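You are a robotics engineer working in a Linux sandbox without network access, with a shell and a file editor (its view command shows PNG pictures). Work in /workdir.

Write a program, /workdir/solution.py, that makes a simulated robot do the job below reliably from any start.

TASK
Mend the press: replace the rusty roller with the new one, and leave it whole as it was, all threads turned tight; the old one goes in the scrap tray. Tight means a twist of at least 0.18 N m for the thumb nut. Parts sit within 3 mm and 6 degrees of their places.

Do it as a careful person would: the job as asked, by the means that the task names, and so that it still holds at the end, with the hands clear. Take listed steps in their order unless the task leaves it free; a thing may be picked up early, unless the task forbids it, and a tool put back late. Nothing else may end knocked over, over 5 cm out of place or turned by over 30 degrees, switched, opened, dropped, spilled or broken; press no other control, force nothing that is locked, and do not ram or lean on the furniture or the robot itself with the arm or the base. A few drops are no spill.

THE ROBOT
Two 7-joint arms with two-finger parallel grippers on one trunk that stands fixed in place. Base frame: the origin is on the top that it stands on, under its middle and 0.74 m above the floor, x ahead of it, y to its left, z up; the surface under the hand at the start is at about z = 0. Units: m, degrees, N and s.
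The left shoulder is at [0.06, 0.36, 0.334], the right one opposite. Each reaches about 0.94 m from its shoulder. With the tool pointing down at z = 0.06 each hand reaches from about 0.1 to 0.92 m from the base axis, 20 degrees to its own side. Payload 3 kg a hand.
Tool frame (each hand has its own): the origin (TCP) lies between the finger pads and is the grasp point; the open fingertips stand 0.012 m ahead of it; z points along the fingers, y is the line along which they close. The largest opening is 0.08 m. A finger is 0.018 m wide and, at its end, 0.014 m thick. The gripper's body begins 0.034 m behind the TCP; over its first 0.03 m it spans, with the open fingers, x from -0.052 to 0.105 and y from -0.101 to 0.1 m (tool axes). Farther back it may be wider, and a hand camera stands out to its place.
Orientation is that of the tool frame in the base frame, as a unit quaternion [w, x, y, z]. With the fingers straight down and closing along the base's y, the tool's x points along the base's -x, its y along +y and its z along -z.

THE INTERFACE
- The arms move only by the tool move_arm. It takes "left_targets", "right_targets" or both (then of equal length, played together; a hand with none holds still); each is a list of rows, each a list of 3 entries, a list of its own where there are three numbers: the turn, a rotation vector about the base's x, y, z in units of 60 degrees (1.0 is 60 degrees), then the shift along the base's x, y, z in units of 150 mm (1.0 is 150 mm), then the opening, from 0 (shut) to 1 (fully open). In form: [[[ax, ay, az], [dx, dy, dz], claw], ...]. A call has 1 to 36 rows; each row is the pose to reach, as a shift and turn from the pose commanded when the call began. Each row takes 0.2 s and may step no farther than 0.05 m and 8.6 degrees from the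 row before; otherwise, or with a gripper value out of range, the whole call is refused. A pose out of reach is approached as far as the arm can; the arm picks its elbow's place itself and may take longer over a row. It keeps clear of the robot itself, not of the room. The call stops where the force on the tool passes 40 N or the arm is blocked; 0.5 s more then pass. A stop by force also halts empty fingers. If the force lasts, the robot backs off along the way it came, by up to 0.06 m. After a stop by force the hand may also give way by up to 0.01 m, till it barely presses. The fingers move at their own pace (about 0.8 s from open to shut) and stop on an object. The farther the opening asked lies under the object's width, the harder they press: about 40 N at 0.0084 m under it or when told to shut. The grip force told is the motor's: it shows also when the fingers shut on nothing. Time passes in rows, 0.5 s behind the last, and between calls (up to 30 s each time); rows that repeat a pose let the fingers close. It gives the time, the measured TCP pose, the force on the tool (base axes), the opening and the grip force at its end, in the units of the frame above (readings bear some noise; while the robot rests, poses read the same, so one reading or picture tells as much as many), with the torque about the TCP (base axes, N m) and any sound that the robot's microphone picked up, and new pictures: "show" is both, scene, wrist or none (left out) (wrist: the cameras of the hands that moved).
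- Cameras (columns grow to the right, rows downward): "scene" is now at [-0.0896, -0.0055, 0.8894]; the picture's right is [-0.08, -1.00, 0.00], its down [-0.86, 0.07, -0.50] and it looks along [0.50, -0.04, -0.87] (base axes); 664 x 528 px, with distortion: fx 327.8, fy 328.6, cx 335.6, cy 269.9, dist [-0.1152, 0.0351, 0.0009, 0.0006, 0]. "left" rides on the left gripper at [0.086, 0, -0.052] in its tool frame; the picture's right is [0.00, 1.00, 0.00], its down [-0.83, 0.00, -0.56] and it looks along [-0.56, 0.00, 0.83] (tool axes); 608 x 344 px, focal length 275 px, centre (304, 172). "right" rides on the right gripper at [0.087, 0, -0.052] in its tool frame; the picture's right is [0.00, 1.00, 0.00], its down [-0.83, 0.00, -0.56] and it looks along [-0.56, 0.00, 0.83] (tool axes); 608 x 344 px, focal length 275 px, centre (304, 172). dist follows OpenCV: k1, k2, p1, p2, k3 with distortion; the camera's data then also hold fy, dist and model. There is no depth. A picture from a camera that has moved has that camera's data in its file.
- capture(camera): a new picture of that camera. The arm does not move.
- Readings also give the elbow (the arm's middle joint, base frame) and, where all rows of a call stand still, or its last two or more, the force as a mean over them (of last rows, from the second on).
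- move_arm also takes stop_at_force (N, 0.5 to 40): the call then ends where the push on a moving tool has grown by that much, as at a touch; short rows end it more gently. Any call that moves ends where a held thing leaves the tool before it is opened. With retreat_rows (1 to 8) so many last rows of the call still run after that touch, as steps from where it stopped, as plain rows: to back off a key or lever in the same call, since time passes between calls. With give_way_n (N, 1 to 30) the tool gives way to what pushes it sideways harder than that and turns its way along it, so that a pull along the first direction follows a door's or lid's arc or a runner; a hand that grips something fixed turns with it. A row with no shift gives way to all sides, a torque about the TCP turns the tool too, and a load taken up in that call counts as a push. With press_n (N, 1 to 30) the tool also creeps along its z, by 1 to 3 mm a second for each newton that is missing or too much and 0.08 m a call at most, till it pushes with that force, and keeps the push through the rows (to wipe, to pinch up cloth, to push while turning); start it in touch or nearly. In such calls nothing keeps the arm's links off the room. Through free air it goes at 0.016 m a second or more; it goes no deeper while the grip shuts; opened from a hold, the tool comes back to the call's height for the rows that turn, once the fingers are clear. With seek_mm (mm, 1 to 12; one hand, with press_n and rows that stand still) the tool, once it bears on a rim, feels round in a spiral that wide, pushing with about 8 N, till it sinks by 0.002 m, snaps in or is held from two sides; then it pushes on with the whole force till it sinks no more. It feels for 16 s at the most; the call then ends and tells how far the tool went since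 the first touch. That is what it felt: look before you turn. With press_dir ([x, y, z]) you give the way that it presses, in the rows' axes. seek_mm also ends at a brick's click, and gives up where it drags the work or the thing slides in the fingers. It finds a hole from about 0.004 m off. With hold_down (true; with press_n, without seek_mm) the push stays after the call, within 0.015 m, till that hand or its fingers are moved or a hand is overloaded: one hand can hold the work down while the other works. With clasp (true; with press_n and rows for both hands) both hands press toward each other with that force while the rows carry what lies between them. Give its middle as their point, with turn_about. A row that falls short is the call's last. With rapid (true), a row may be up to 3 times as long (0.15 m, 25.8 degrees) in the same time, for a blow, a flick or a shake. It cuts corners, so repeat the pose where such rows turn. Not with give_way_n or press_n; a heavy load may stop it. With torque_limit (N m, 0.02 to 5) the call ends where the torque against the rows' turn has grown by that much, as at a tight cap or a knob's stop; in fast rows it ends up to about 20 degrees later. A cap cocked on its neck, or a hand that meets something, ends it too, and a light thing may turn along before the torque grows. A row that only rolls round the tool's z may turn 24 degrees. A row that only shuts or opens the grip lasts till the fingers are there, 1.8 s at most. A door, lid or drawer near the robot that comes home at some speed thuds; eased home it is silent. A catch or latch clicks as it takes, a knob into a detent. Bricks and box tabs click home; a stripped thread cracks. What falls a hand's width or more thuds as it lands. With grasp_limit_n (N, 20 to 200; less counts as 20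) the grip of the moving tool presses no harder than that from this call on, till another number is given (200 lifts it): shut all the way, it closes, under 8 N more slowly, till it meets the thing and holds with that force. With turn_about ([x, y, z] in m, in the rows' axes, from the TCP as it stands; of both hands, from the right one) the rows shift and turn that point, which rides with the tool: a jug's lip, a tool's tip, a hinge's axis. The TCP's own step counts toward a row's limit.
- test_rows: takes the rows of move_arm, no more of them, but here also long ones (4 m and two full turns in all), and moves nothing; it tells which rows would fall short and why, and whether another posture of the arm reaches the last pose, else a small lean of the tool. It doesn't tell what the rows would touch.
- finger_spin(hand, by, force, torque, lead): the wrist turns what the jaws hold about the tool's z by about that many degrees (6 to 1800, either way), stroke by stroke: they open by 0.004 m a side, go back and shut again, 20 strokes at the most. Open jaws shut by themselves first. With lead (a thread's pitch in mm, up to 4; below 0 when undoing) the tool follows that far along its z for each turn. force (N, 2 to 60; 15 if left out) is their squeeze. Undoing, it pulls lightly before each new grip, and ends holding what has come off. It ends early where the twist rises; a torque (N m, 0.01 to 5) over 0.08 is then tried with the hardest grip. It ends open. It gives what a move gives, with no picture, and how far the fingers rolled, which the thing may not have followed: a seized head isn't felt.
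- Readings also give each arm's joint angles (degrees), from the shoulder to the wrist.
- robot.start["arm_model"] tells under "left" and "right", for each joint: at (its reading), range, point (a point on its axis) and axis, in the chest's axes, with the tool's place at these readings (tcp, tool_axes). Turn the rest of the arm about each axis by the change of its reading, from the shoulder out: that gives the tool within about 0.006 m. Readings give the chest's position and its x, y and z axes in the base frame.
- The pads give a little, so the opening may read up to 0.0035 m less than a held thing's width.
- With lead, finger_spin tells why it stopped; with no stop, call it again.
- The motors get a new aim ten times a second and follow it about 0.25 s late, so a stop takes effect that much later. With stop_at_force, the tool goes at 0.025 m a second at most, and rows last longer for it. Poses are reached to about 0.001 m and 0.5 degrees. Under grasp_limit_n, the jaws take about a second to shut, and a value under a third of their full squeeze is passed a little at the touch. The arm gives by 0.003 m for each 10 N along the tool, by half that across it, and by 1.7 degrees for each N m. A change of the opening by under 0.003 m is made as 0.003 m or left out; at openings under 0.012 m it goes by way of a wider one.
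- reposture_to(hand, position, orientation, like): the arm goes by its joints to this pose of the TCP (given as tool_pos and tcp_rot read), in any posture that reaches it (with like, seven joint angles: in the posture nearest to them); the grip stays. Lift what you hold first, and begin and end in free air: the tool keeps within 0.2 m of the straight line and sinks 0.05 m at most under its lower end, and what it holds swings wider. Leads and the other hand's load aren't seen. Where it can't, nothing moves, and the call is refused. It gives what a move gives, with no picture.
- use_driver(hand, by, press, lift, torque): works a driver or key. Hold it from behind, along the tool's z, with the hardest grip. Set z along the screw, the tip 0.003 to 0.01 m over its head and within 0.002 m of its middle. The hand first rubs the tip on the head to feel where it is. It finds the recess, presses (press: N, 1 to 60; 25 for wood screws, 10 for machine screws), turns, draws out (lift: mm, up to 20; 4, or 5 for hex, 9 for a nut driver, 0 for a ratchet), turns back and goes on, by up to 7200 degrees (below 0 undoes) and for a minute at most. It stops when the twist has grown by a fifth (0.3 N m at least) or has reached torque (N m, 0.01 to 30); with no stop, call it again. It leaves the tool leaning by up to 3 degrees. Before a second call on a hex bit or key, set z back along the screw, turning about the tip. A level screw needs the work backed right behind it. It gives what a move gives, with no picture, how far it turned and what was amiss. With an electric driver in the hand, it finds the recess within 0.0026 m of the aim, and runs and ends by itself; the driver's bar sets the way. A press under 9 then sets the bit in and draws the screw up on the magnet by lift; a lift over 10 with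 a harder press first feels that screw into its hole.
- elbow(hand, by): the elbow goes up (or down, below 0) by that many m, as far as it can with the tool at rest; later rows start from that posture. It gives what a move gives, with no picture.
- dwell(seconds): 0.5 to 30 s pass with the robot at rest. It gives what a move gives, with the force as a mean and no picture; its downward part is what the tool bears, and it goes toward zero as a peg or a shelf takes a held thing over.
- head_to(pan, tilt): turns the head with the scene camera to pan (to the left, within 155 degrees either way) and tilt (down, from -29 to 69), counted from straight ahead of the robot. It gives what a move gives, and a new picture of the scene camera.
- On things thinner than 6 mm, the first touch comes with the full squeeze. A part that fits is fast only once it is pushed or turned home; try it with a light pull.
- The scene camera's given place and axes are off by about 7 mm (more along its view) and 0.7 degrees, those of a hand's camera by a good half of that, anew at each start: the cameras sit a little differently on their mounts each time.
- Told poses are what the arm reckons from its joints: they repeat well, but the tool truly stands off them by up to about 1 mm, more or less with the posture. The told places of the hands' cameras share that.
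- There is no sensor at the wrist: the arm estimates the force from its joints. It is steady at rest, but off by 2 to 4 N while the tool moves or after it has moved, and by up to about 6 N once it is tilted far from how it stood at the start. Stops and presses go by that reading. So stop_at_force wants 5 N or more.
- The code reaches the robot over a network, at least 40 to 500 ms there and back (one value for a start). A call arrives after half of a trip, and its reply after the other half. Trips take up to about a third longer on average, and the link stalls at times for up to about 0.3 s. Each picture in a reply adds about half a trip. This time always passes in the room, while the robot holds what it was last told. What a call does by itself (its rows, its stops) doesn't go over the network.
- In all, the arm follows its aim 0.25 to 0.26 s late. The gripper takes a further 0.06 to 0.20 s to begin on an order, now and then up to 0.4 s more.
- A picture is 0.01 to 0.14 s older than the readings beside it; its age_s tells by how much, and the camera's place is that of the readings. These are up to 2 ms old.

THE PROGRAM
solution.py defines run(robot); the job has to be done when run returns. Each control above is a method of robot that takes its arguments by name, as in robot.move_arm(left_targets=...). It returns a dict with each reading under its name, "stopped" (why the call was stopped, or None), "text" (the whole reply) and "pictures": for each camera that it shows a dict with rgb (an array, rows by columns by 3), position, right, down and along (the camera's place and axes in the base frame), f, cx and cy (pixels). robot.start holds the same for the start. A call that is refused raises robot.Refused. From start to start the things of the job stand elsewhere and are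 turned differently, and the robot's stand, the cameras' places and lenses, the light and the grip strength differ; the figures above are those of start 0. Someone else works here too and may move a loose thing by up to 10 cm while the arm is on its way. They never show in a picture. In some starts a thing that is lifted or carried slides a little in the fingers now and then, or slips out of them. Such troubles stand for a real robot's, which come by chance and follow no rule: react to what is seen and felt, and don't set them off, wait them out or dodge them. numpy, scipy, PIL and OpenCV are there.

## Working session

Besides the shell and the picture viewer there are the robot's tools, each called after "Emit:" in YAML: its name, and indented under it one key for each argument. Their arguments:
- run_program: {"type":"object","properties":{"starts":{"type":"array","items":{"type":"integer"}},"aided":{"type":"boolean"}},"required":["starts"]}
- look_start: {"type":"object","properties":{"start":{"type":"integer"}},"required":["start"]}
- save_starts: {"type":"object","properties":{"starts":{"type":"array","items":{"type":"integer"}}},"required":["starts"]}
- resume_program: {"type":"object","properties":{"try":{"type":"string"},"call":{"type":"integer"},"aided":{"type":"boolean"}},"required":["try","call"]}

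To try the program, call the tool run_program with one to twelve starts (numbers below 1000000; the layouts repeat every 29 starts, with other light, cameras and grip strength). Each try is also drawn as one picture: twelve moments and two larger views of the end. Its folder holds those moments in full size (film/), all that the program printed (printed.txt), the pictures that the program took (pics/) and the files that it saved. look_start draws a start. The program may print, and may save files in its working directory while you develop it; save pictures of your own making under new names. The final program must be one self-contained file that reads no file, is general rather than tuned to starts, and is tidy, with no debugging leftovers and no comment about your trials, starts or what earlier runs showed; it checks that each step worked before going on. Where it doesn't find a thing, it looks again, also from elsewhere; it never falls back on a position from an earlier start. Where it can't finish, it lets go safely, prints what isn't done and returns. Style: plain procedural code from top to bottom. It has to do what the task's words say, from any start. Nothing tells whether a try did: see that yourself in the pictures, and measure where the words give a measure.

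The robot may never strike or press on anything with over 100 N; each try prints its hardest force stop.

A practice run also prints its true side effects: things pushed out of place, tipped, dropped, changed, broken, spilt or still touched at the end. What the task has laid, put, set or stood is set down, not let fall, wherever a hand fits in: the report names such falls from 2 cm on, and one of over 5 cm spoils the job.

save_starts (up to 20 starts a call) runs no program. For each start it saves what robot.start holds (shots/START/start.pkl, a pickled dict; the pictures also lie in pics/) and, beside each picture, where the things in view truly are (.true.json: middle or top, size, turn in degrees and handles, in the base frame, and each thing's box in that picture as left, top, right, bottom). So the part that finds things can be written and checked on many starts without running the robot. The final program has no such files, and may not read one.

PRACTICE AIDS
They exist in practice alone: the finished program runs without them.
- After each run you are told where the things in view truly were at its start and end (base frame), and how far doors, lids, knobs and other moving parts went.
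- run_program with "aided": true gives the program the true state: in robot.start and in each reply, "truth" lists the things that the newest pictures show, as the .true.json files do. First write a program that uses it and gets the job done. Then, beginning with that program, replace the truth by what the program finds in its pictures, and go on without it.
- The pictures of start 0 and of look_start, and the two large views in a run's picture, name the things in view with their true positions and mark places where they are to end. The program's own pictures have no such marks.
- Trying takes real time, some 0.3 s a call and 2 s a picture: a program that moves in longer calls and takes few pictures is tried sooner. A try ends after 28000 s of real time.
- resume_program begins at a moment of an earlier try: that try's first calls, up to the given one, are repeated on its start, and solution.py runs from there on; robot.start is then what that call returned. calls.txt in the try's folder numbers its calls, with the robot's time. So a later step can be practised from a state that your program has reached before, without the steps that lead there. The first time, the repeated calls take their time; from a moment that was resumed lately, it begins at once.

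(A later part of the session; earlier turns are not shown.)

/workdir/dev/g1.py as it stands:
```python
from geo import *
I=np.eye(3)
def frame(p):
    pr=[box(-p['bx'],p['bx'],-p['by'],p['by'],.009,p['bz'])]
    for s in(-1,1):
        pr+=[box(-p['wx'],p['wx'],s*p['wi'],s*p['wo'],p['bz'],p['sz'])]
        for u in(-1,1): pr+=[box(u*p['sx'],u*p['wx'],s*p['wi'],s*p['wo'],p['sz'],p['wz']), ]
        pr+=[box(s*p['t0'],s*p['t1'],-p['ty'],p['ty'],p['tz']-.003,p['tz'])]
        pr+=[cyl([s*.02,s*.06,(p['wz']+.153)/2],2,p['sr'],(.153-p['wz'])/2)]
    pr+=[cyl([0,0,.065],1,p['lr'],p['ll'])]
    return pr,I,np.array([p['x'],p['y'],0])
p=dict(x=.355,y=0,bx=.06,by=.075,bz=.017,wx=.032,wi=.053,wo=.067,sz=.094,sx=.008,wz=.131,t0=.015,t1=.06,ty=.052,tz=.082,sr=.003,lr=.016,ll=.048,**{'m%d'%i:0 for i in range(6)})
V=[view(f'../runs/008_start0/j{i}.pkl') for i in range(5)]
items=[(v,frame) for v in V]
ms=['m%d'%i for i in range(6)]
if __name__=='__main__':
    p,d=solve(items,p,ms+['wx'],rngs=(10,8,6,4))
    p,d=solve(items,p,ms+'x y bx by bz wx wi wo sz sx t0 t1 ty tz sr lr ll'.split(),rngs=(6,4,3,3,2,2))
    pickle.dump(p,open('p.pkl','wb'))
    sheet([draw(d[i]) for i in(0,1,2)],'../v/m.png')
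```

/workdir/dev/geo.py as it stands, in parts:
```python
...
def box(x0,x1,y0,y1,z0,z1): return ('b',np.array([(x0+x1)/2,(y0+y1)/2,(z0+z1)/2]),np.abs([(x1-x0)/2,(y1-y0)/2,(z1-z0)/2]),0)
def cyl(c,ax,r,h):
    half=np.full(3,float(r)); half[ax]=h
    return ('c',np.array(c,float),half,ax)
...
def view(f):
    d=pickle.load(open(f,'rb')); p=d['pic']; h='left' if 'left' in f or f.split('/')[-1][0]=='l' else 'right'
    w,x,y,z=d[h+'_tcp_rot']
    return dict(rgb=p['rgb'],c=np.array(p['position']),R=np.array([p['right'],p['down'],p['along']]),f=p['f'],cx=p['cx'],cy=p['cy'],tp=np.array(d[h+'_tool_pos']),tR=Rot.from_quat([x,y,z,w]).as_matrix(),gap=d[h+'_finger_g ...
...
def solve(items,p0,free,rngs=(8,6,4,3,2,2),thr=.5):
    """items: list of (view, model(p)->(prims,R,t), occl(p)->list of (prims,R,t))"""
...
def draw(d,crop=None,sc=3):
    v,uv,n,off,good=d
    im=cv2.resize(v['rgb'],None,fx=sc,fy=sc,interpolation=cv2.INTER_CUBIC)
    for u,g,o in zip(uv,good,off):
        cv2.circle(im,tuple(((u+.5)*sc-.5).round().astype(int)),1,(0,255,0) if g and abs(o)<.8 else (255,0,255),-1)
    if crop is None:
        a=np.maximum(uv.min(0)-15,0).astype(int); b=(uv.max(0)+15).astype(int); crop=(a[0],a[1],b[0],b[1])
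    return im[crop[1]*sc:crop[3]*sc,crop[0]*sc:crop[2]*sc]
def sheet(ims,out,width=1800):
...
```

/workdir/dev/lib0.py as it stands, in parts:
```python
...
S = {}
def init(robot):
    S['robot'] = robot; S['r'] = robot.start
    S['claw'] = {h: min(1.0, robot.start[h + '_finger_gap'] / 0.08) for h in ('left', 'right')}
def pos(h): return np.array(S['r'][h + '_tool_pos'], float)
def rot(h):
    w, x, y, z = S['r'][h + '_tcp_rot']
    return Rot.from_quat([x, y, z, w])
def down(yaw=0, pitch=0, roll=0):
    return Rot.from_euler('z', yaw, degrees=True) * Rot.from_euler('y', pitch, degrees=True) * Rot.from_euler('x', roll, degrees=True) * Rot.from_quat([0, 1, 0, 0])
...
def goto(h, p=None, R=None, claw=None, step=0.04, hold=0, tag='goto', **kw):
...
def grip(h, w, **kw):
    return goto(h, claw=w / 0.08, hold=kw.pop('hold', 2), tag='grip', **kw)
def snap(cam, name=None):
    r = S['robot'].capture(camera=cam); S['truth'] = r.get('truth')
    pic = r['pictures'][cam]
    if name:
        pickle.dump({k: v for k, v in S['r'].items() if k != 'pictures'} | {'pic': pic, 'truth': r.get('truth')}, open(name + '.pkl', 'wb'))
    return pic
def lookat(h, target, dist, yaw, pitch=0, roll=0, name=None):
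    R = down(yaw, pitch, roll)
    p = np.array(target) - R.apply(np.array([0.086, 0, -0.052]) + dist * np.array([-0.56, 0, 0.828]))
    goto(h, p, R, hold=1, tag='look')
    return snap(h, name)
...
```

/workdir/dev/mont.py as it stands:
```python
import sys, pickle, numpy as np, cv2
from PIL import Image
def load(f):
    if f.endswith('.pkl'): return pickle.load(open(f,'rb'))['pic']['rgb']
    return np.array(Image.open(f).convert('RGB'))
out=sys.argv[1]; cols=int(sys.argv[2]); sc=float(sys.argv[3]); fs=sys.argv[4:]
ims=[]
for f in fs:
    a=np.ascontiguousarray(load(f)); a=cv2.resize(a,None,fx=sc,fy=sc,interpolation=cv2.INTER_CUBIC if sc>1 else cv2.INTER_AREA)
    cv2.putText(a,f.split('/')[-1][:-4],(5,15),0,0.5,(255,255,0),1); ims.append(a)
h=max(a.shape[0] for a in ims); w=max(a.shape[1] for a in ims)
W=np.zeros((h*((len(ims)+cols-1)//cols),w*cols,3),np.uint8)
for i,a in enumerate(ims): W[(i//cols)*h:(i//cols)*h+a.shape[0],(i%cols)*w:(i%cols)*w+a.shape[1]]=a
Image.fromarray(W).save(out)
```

Emit:
resume_program:
  try: "runs/008_start0"
  call: 146
  aided: true

```text
start 0: the program ran to its end; ended at 636 s after 49 calls; force stops 0; side effects: press cover is still touched; picture: runs/009_start0/film.png
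truly, at the start (base frame, m): new roller middle [0.305, -0.24, 0.025], turned -90.0 degrees; top cover middle [0.355, 0.0, 0.156], turned -90.0 degrees; press scrap top [0.44, 0.23, 0.013], turned -90.0 degrees; leaflet middle [0.618, 0.27, 0.133], turned -90.0 degrees; scrap tray middle [0.44, 0.23, 0.023], turned -90.0 degrees
truly, at the end (base frame, m): new roller middle [0.305, -0.24, 0.025], turned -90.0 degrees; bearing block middle [0.334, 0.238, 0.02], turned 0.0 degrees; bearing block middle [0.554, -0.15, 0.011], turned -90.0 degrees; top plate middle [0.465, -0.2, 0.022], turned -90.0 degrees; top cover middle [0.42, -0.1, 0.371], turned -90.0 degrees; thumb nut middle [0.334, 0.28, 0.017], turned 88.0 degrees; thumb nut middle [0.334, 0.2, 0.017], turned -73.0 degrees; rusty roller middle [0.44, 0.231, 0.029], turned -90.0 degrees; press scrap top [0.44, 0.23, 0.013], turned -90.0 degrees; press crank middle [0.355, -0.012, 0.062], turned to 0.0 degrees (shut 0.0, open 360.0); die press frame middle [0.355, 0.0, 0.081], turned -90.0 degrees; leaflet middle [0.618, 0.27, 0.133], turned -90.0 degrees; scrap tray middle [0.44, 0.23, 0.023], turned -90.0 degrees; project board middle [0.355, 0.0, 0.008], turned -90.0 degrees
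truly, parts that move: press crank turns from 0 (shut) to 360 (open) degrees: 0 at the start, 0 to 0 on the way, 0 at the end
3, 0.024] ypr=[90.0, 0.0, 0.2] F=[-0.6, -1.0, 1.0] T=[0.1, 0.14, 0.06] gap=0.0255 gf=39.9 stop=stopped in row 8 (right hand): the force on the tool changed by as much as was asked; the commanded pose now lies on the row's line, as far along as the tool got j=[31.1, 48.2, 33.6, 106.2, -41.1, 38.6, -0.7]
       ["stopped in row 8 (right hand): the force on the tool changed by as much as was asked; the commanded pose now lies on the row's line, as far along as the tool got"]
grip         t=616.9 r p=[0.334, 0.1993, 0.024] ypr=[90.0, 0.0, 0.2] F=[-0.5, -0.8, 0.3] T=[0.1, 0.15, 0.06] gap=0.0395 gf=0.0 stop=None j=[31.1, 48.2, 33.6, 106.2, -41.1, 38.6, -0.7]
goto         t=618.7 r p=[0.3347, 0.1987, 0.2499] ypr=[89.6, 0.2, 0.1] F=[1.1, -1.0, -0.7] T=[0.13, 0.25, -0.05] gap=0.0395 gf=0.0 stop=None j=[20.1, 25.3, 48.7, 106.8, -22.2, 58.1, -11.5]
goto         t=620.0 r p=[0.2533, 0.2413, 0.2503] ypr=[90.3, -0.2, -0.0] F=[1.1, -0.8, -0.6] T=[0.03, 0.21, 0.01] gap=0.0395 gf=0.0 stop=None j=[27.6, 27.7, 50.5, 104.8, -24.7, 59.0, -2.4]
goto         t=621.9 r p=[0.254, 0.2408, 0.056] ypr=[90.1, 0.0, 0.0] F=[0.8, -0.3, 0.3] T=[0.1, 0.2, -0.04] gap=0.0395 gf=0.0 stop=None j=[38.1, 45.6, 35.9, 105.7, -39.1, 41.7, 6.1]
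grip         t=623.5 r p=[0.2541, 0.2408, 0.0559] ypr=[89.6, 0.0, 0.0] F=[0.0, -0.7, 0.6] T=[0.21, 0.13, 0.0] gap=0.0137 gf=40.1 stop=None j=[38.2, 45.6, 35.8, 105.8, -39.0, 41.6, 6.5]
goto         t=625.1 r p=[0.2543, 0.2403, 0.2494] ypr=[90.0, 0.3, -0.2] F=[0.3, -1.0, -3.6] T=[0.1, 0.15, 0.07] gap=0.0137 gf=39.6 stop=None j=[28.3, 27.6, 49.7, 104.6, -24.4, 59.5, -2.4]
goto         t=627.9 r p=[0.4199, -0.1199, 0.3812] ypr=[90.3, -0.3, 0.2] F=[-0.6, -1.2, -1.5] T=[0.09, 0.04, -0.02] gap=0.0137 gf=40.5 stop=None j=[0.1, -25.6, 29.6, 134.0, 13.5, 69.2, -68.0]
goto         t=630.4 r p=[0.4203, -0.1201, 0.38] ypr=[89.7, -59.7, 0.2] F=[1.1, -0.2, -2.5] T=[0.13, 0.23, 0.04] gap=0.0137 gf=39.7 stop=None j=[13.8, -28.4, 1.6, 150.9, 70.9, 62.8, -113.5]
   T {'name': 'top cover', 'centre': [0.42, -0.1, 0.371], 'size': [0.155, 0.075, 0.05], 'yaw': -90.0, 'tilt': 60, 'foot_top_z': [0.291, 0.451]}
look         t=633.1 l p=[0.4197, 0.024, 0.4305] ypr=[-90.1, -44.8, 0.1] F=[2.1, 0.2, 0.4] T=[0.1, 0.44, 0.12] gap=0.0801 gf=0.0 stop=None j=[55.1, -26.0, -18.2, 140.0, 40.8, 43.3, -78.5]
goto         t=635.7 l p=[0.4206, 0.351, 0.3797] ypr=[-89.8, -0.2, -0.1] F=[0.4, -1.9, -0.3] T=[0.33, -0.13, 0.1] gap=0.0801 gf=0.1 stop=None j=[24.6, -37.8, -19.7, 144.9, -12.3, 71.7, -77.2]
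```

```bash
cd /workdir; R=runs/009_start0; grep -E "reach|block" $R/printed.txt | cut -c1-200; python3 dev/mont.py v/m.png 3 1 $R/k[5679].pkl $R/k10.pkl $R/l[345].pkl $R/k0.pkl; python3 - <<'EOF'
import pickle,cv2,numpy as np
from PIL import Image
R='/workdir/runs/009_start0/'
a=np.array(Image.open('/workdir/v/m.png'))
L=[]
for n,(x,y) in [('k5',(304,172)),('k6',(304,172)),('l4',(304,172)),('k9',(304,290))]:
    im=pickle.load(open(R+n+'.pkl','rb'))['pic']['rgb']; L.append(cv2.resize(im[y-54:y+54,x-57:x+57],None,fx=4,fy=4,interpolation=cv2.INTER_CUBIC))
Image.fromarray(np.vstack([a,np.hstack(L)])).save('/workdir/v/m.png')
EOF
```

```text
(no output)
```

View /workdir/v/m.png

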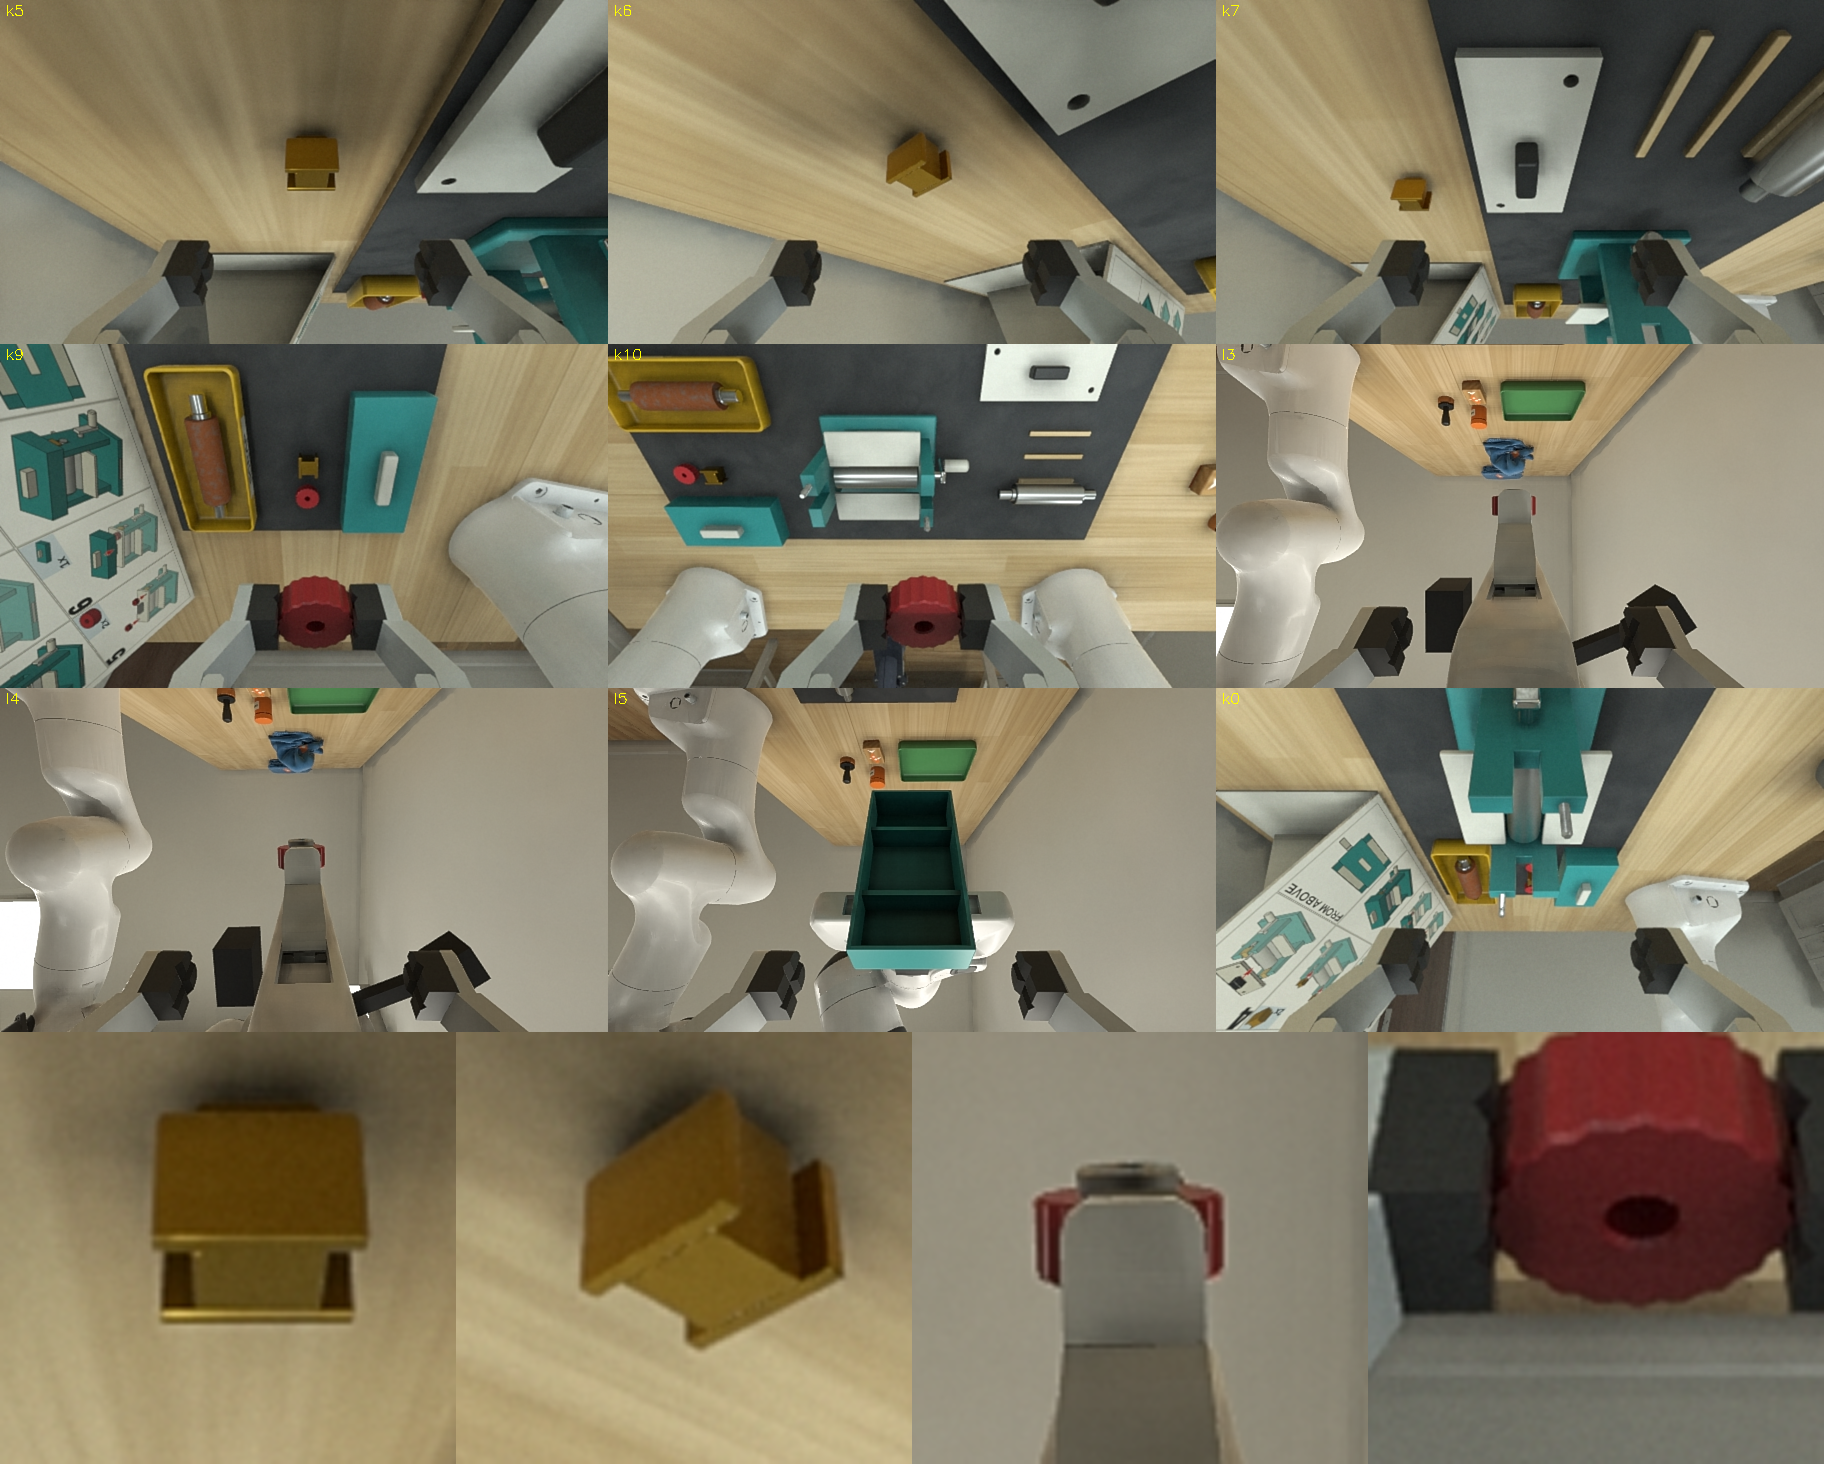

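```bash
cd /workdir/dev && cat > g3.py <<'EOF'
from g1 import *
p=pickle.load(open('p2.pkl','rb'))
R9='../runs/009_start0/'
items+= [(view(R9+f'k{i}.pkl'),frame) for i in range(5)]
p,d=solve(items,p,ms+'x y wz wx wi wo sz sx tz t0 t1 ty bx by bz'.split(),rngs=(4,3,2,2))
def held(fn): return lambda p:(fn(p),Rot.from_rotvec([p['Ha'],p['Hb'],p['Hc']]).as_matrix(),np.array([p['Hx'],p['Hy'],p['Hz']]))
def blockp(p): return [box(-p['kw'],p['kw'],-p['ki'],p['ki'],0,p['k1'])]+[box(-p['kx'],p['kx'],s*p['ki'],s*p['ko'],p['k0'],p['k1']) for s in(-1,1)]
p.update(Ha=0,Hb=0,Hc=0,Hx=.5545,Hy=-.1505,Hz=0,k0=.003,k1=.022,kw=.0075,ki=.0075,ko=.0105,kx=.012)
V=[view(R9+f'k{i}.pkl') for i in(5,6,7)]+[view('../runs/008_start0/h03.pkl')]
p,d=solve([(v,held(blockp)) for v in V],p,'Hx Hy Hz Hc'.split(),rngs=(6,4,3,2,2))
p,d=solve([(v,held(blockp)) for v in V],p,'Hx Hy Hz Hc k0 k1 kw ki ko kx'.split(),rngs=(3,2,2)); out=[draw(d[i],sc=5) for i in (0,1,3)]
def platep(p): return [box(-p['pw'],p['pw'],-p['pl'],p['pl'],0,p['p1']),box(-p['gw'],p['gw'],-p['gl'],p['gl'],p['p1'],p['g1'])]
p.update(Ha=0,Hb=0,Hc=0,Hx=.4655,Hy=-.201,Hz=.009,p1=.008,g1=.026)
V=[view(R9+f'k{i}.pkl') for i in(7,8,10)]
p,d=solve([(v,held(platep)) for v in V[:2]],p,'Hx Hy Hz Hc'.split(),rngs=(6,4,3,2,2))
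p,d=solve([(v,held(platep)) for v in V[:2]],p,'Hx Hy Hz Hc p1 g1 gw gl pw pl'.split(),rngs=(3,2,2)); out+=[draw(d[0],sc=3)]
def nutp(p): return [cyl([0,0,(p['n0']+.016)/2],2,p['nr'],(.016-p['n0'])/2)]
v=view(R9+'k9.pkl'); print(v['tp']); p.update(Ha=0,Hb=0,Hc=0,Hx=v['tp'][0],Hy=v['tp'][1],Hz=v['tp'][2]-.0145,n0=.004)
p,d=solve([(v,held(nutp))],p,'Hx Hy Hz n0'.split(),rngs=(6,4,3,2,2)); out+=[draw(d[0],sc=5)]
def rollp(p): return [cyl([0,0,0],1,p['rr'],p['rl']),cyl([0,0,0],1,p['or'],p['ol']),cyl([0,0,0],1,p['jr'],p['jl'])]
V=[view('../runs/003_start0/a%d.pkl'%i) for i in (0,1,5,7)]+[view(R9+'k10.pkl'),view('../runs/008_start0/h00.pkl'),view('../runs/008_start0/j4.pkl')]
p.update(Hx=.3055,Hy=-.2408,Hz=.025,rr=.016,rl=.046,ol=.052,jr=.0075,jl=.069,**{'or':.01})
p,d=solve([(v,held(rollp)) for v in V],p,'Hx Hy Hz Hc rr rl or ol jr jl'.split(),rngs=(4,3,2,2)); out+=[draw(d[3],sc=4),draw(d[5],sc=4)]
sheet(out,'../v/m.png')
pickle.dump(p,open('p3.pkl','wb'))
EOF
python3 g3.py
```

```text
n 6438 med 0.402 m0=-3.67(0.04) m1=4.31(0.06) m2=-4.85(0.07) m3=3.35(0.26) m4=2.22(0.18) m5=-4.30(0.16) x=355.47(0.01) y=-0.86(0.01) wz=131.26(0.04) wx=31.85(0.02) wi=53.13(0.03) wo=66.85(0.03) sz=94.10(0.12) sx=8.03(0.02) tz=79.78(0.06) t0=17.98(0.03) t1=58.09(0.03) ty=52.77(0.03) bx=59.55(0.05) by=74.20(0.06) bz=20.27(0.31)
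n 622 med 0.47 Hx=555.21(0.03) Hy=-150.98(0.04) Hz=-0.22(0.04) Hc=-9.23(2.18)
n 763 med 0.339 Hx=555.24(0.02) Hy=-151.06(0.03) Hz=1.76(0.08) Hc=-7.62(1.79) k0=3.99(0.11) k1=20.08(0.09) kw=7.59(0.04) ki=7.49(0.04) ko=10.15(0.04) kx=11.79(0.02)
n 315 med 0.353 Hx=465.51(0.04) Hy=-200.83(0.04) Hz=9.72(0.08) Hc=0.72(0.82)
n 314 med 0.282 Hx=465.61(0.04) Hy=-201.32(0.07) Hz=9.75(0.15) Hc=-1.54(0.81) p1=8.57(0.18) g1=26.19(0.19) gw=6.36(0.04) gl=18.28(0.06) pw=31.82(0.04) pl=71.63(0.08)
[0.3335 0.1982 0.2488]
n 31 med 0.323 Hx=334.14(0.11) Hy=203.80(0.53) Hz=230.71(0.35) n0=3.17(0.23)
n 825 med 0.41 Hx=305.48(0.04) Hy=-241.01(0.04) Hz=25.30(0.08) Hc=-1.69(0.79) rr=14.59(0.05) rl=47.33(0.07) or=7.25(0.07) ol=53.17(0.08) jr=6.08(0.06) jl=69.46(0.05)
```

View /workdir/v/m.png

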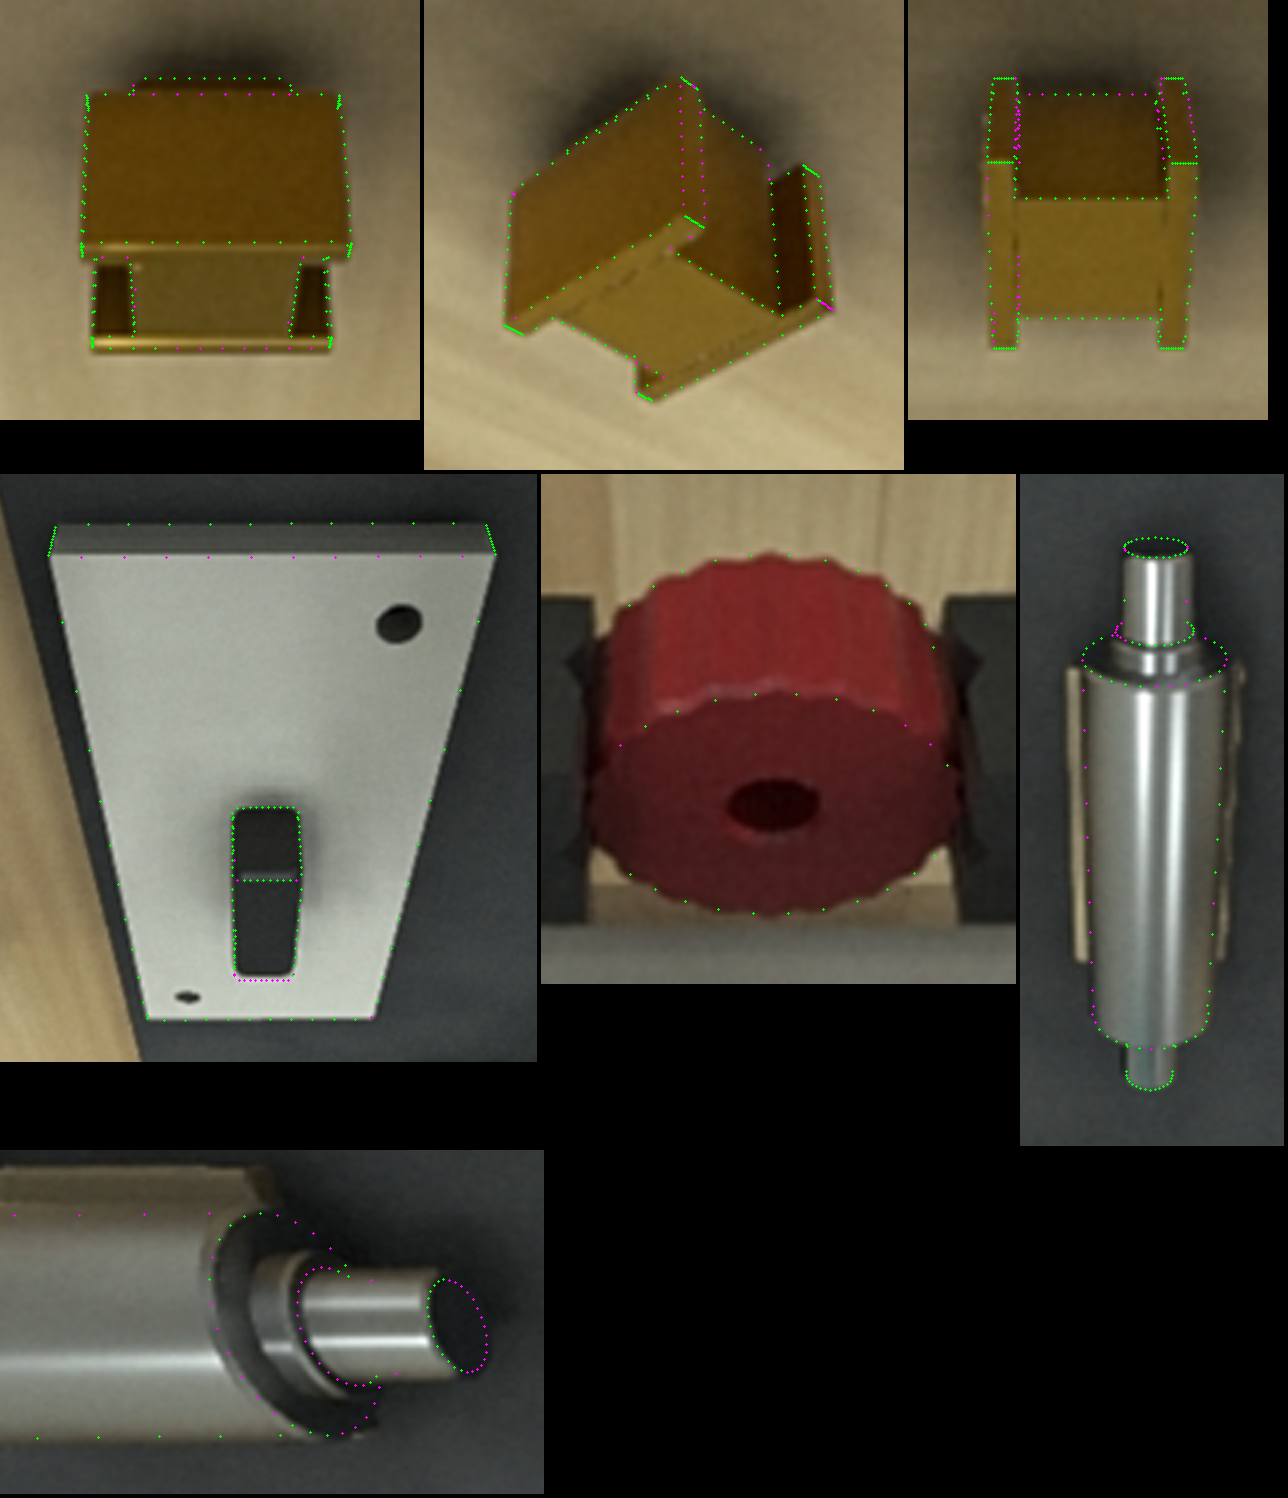

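```bash
cd /workdir/dev && cat >> lib0.py <<'EOF'
def T(name):
    for t in S.get('truth') or []:
        if t['name'] == name: return t
def inhand(h, name, tag):
    snap(h, tag); t = T(name)
    if t: print('   IN', tag, 't=%.1f' % S['r']['time'], np.round(rot(h).inv().apply(np.array(t['centre']) - pos(h)) * 1000, 1), t['centre'], t['yaw'], t['tilt'], S['r'][h + '_finger_gap'])
    else: print('   IN', tag, 'not seen')
EOF
cat > e8.py <<'EOF'
def carry(h, name, dz, yaw, dest, tag, w):
    snap(h); t = T(name)
    if t is None:
        snap('scene'); t = T(name)
    for i in range(3):
        c = np.array(t['centre']); y = t['yaw'] % 180 - 90 + yaw
        goto(h, [pos(h)[0], pos(h)[1], 0.26])
        goto(h, [c[0], c[1], 0.26], down(y), claw=w / 0.08)
        goto(h, c + [0, 0, dz + 0.06], down(y), hold=1)
        inhand(h, name, tag + 'pre%d' % i); t = T(name) or t
        if np.linalg.norm(np.array(t['centre']) - c) < 0.003: break
        print('MOVED', name, c, t)
    goto(h, c + [0, 0, dz], down(y), hold=1, stop_at_force=8)
    grip(h, 0); inhand(h, name, tag + '0')
    goto(h, c + [0, 0, dz + 0.04], step=0.01); inhand(h, name, tag + '1')
    goto(h, [c[0], c[1], 0.24]); inhand(h, name, tag + '2')
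    goto(h, [dest[0], dest[1], 0.24], down(yaw)); inhand(h, name, tag + '3')
    goto(h, [dest[0], dest[1], dest[2] + 0.02]); inhand(h, name, tag + '4')
    goto(h, [dest[0], dest[1], dest[2] - 0.01], stop_at_force=6, step=0.003)
    grip(h, w); goto(h, pos(h) + [0, 0, 0.07]); inhand(h, name, tag + '5')
    goto(h, [pos(h)[0], pos(h)[1], 0.26])
def run(robot):
    init(robot); S['truth'] = robot.start['truth']
    c = np.array(T('top cover')['centre']) * [1, 1, 0]
    h = 'right'
    goto('left', [0.35, 0.55, 0.40], down(0))
    lookat(h, c + [0, 0, 0.15], 0.22, 0, name='r0')
    lookat(h, c + [0, 0, 0.15], 0.22, 180 - 1, name='r1')
    lookat(h, c + [0, 0, 0.15], 0.22, 90, name='r2')
    carry(h, 'top cover', 0.022, 90, c + [-0.08, 0.2, 0.056], 'A', 0.045)
    lookat(h, c + [0, 0, 0.14], 0.17, 0, name='r3')
    lookat(h, c + [0, 0, 0.14], 0.17, 179, name='r4')
    lookat(h, c + [0, 0, 0.14], 0.17, 90, name='r5')
    carry(h, 'top cover', 0.022, 90, c + [0.11, -0.2, 0.056], 'B', 0.045)
    goto(h, [0.35, -0.55, 0.40], down(0))
    h = 'left'
    lookat(h, c + [0, 0, 0.14], 0.17, 0, name='l0')
    lookat(h, c + [0, 0, 0.14], 0.17, -179, name='l1')
    lookat(h, c + [0, 0, 0.14], 0.17, -90, name='l2')
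    carry(h, 'new roller', 0.003, -90, c + [0.085, 0.23, 0.032], 'C', 0.05)
    carry(h, 'new roller', 0.003, -90, c + [0.02, -0.24, 0.028], 'D', 0.05)
EOF
cat lib0.py e8.py > ../solution.py
```

```text
(no output)
```

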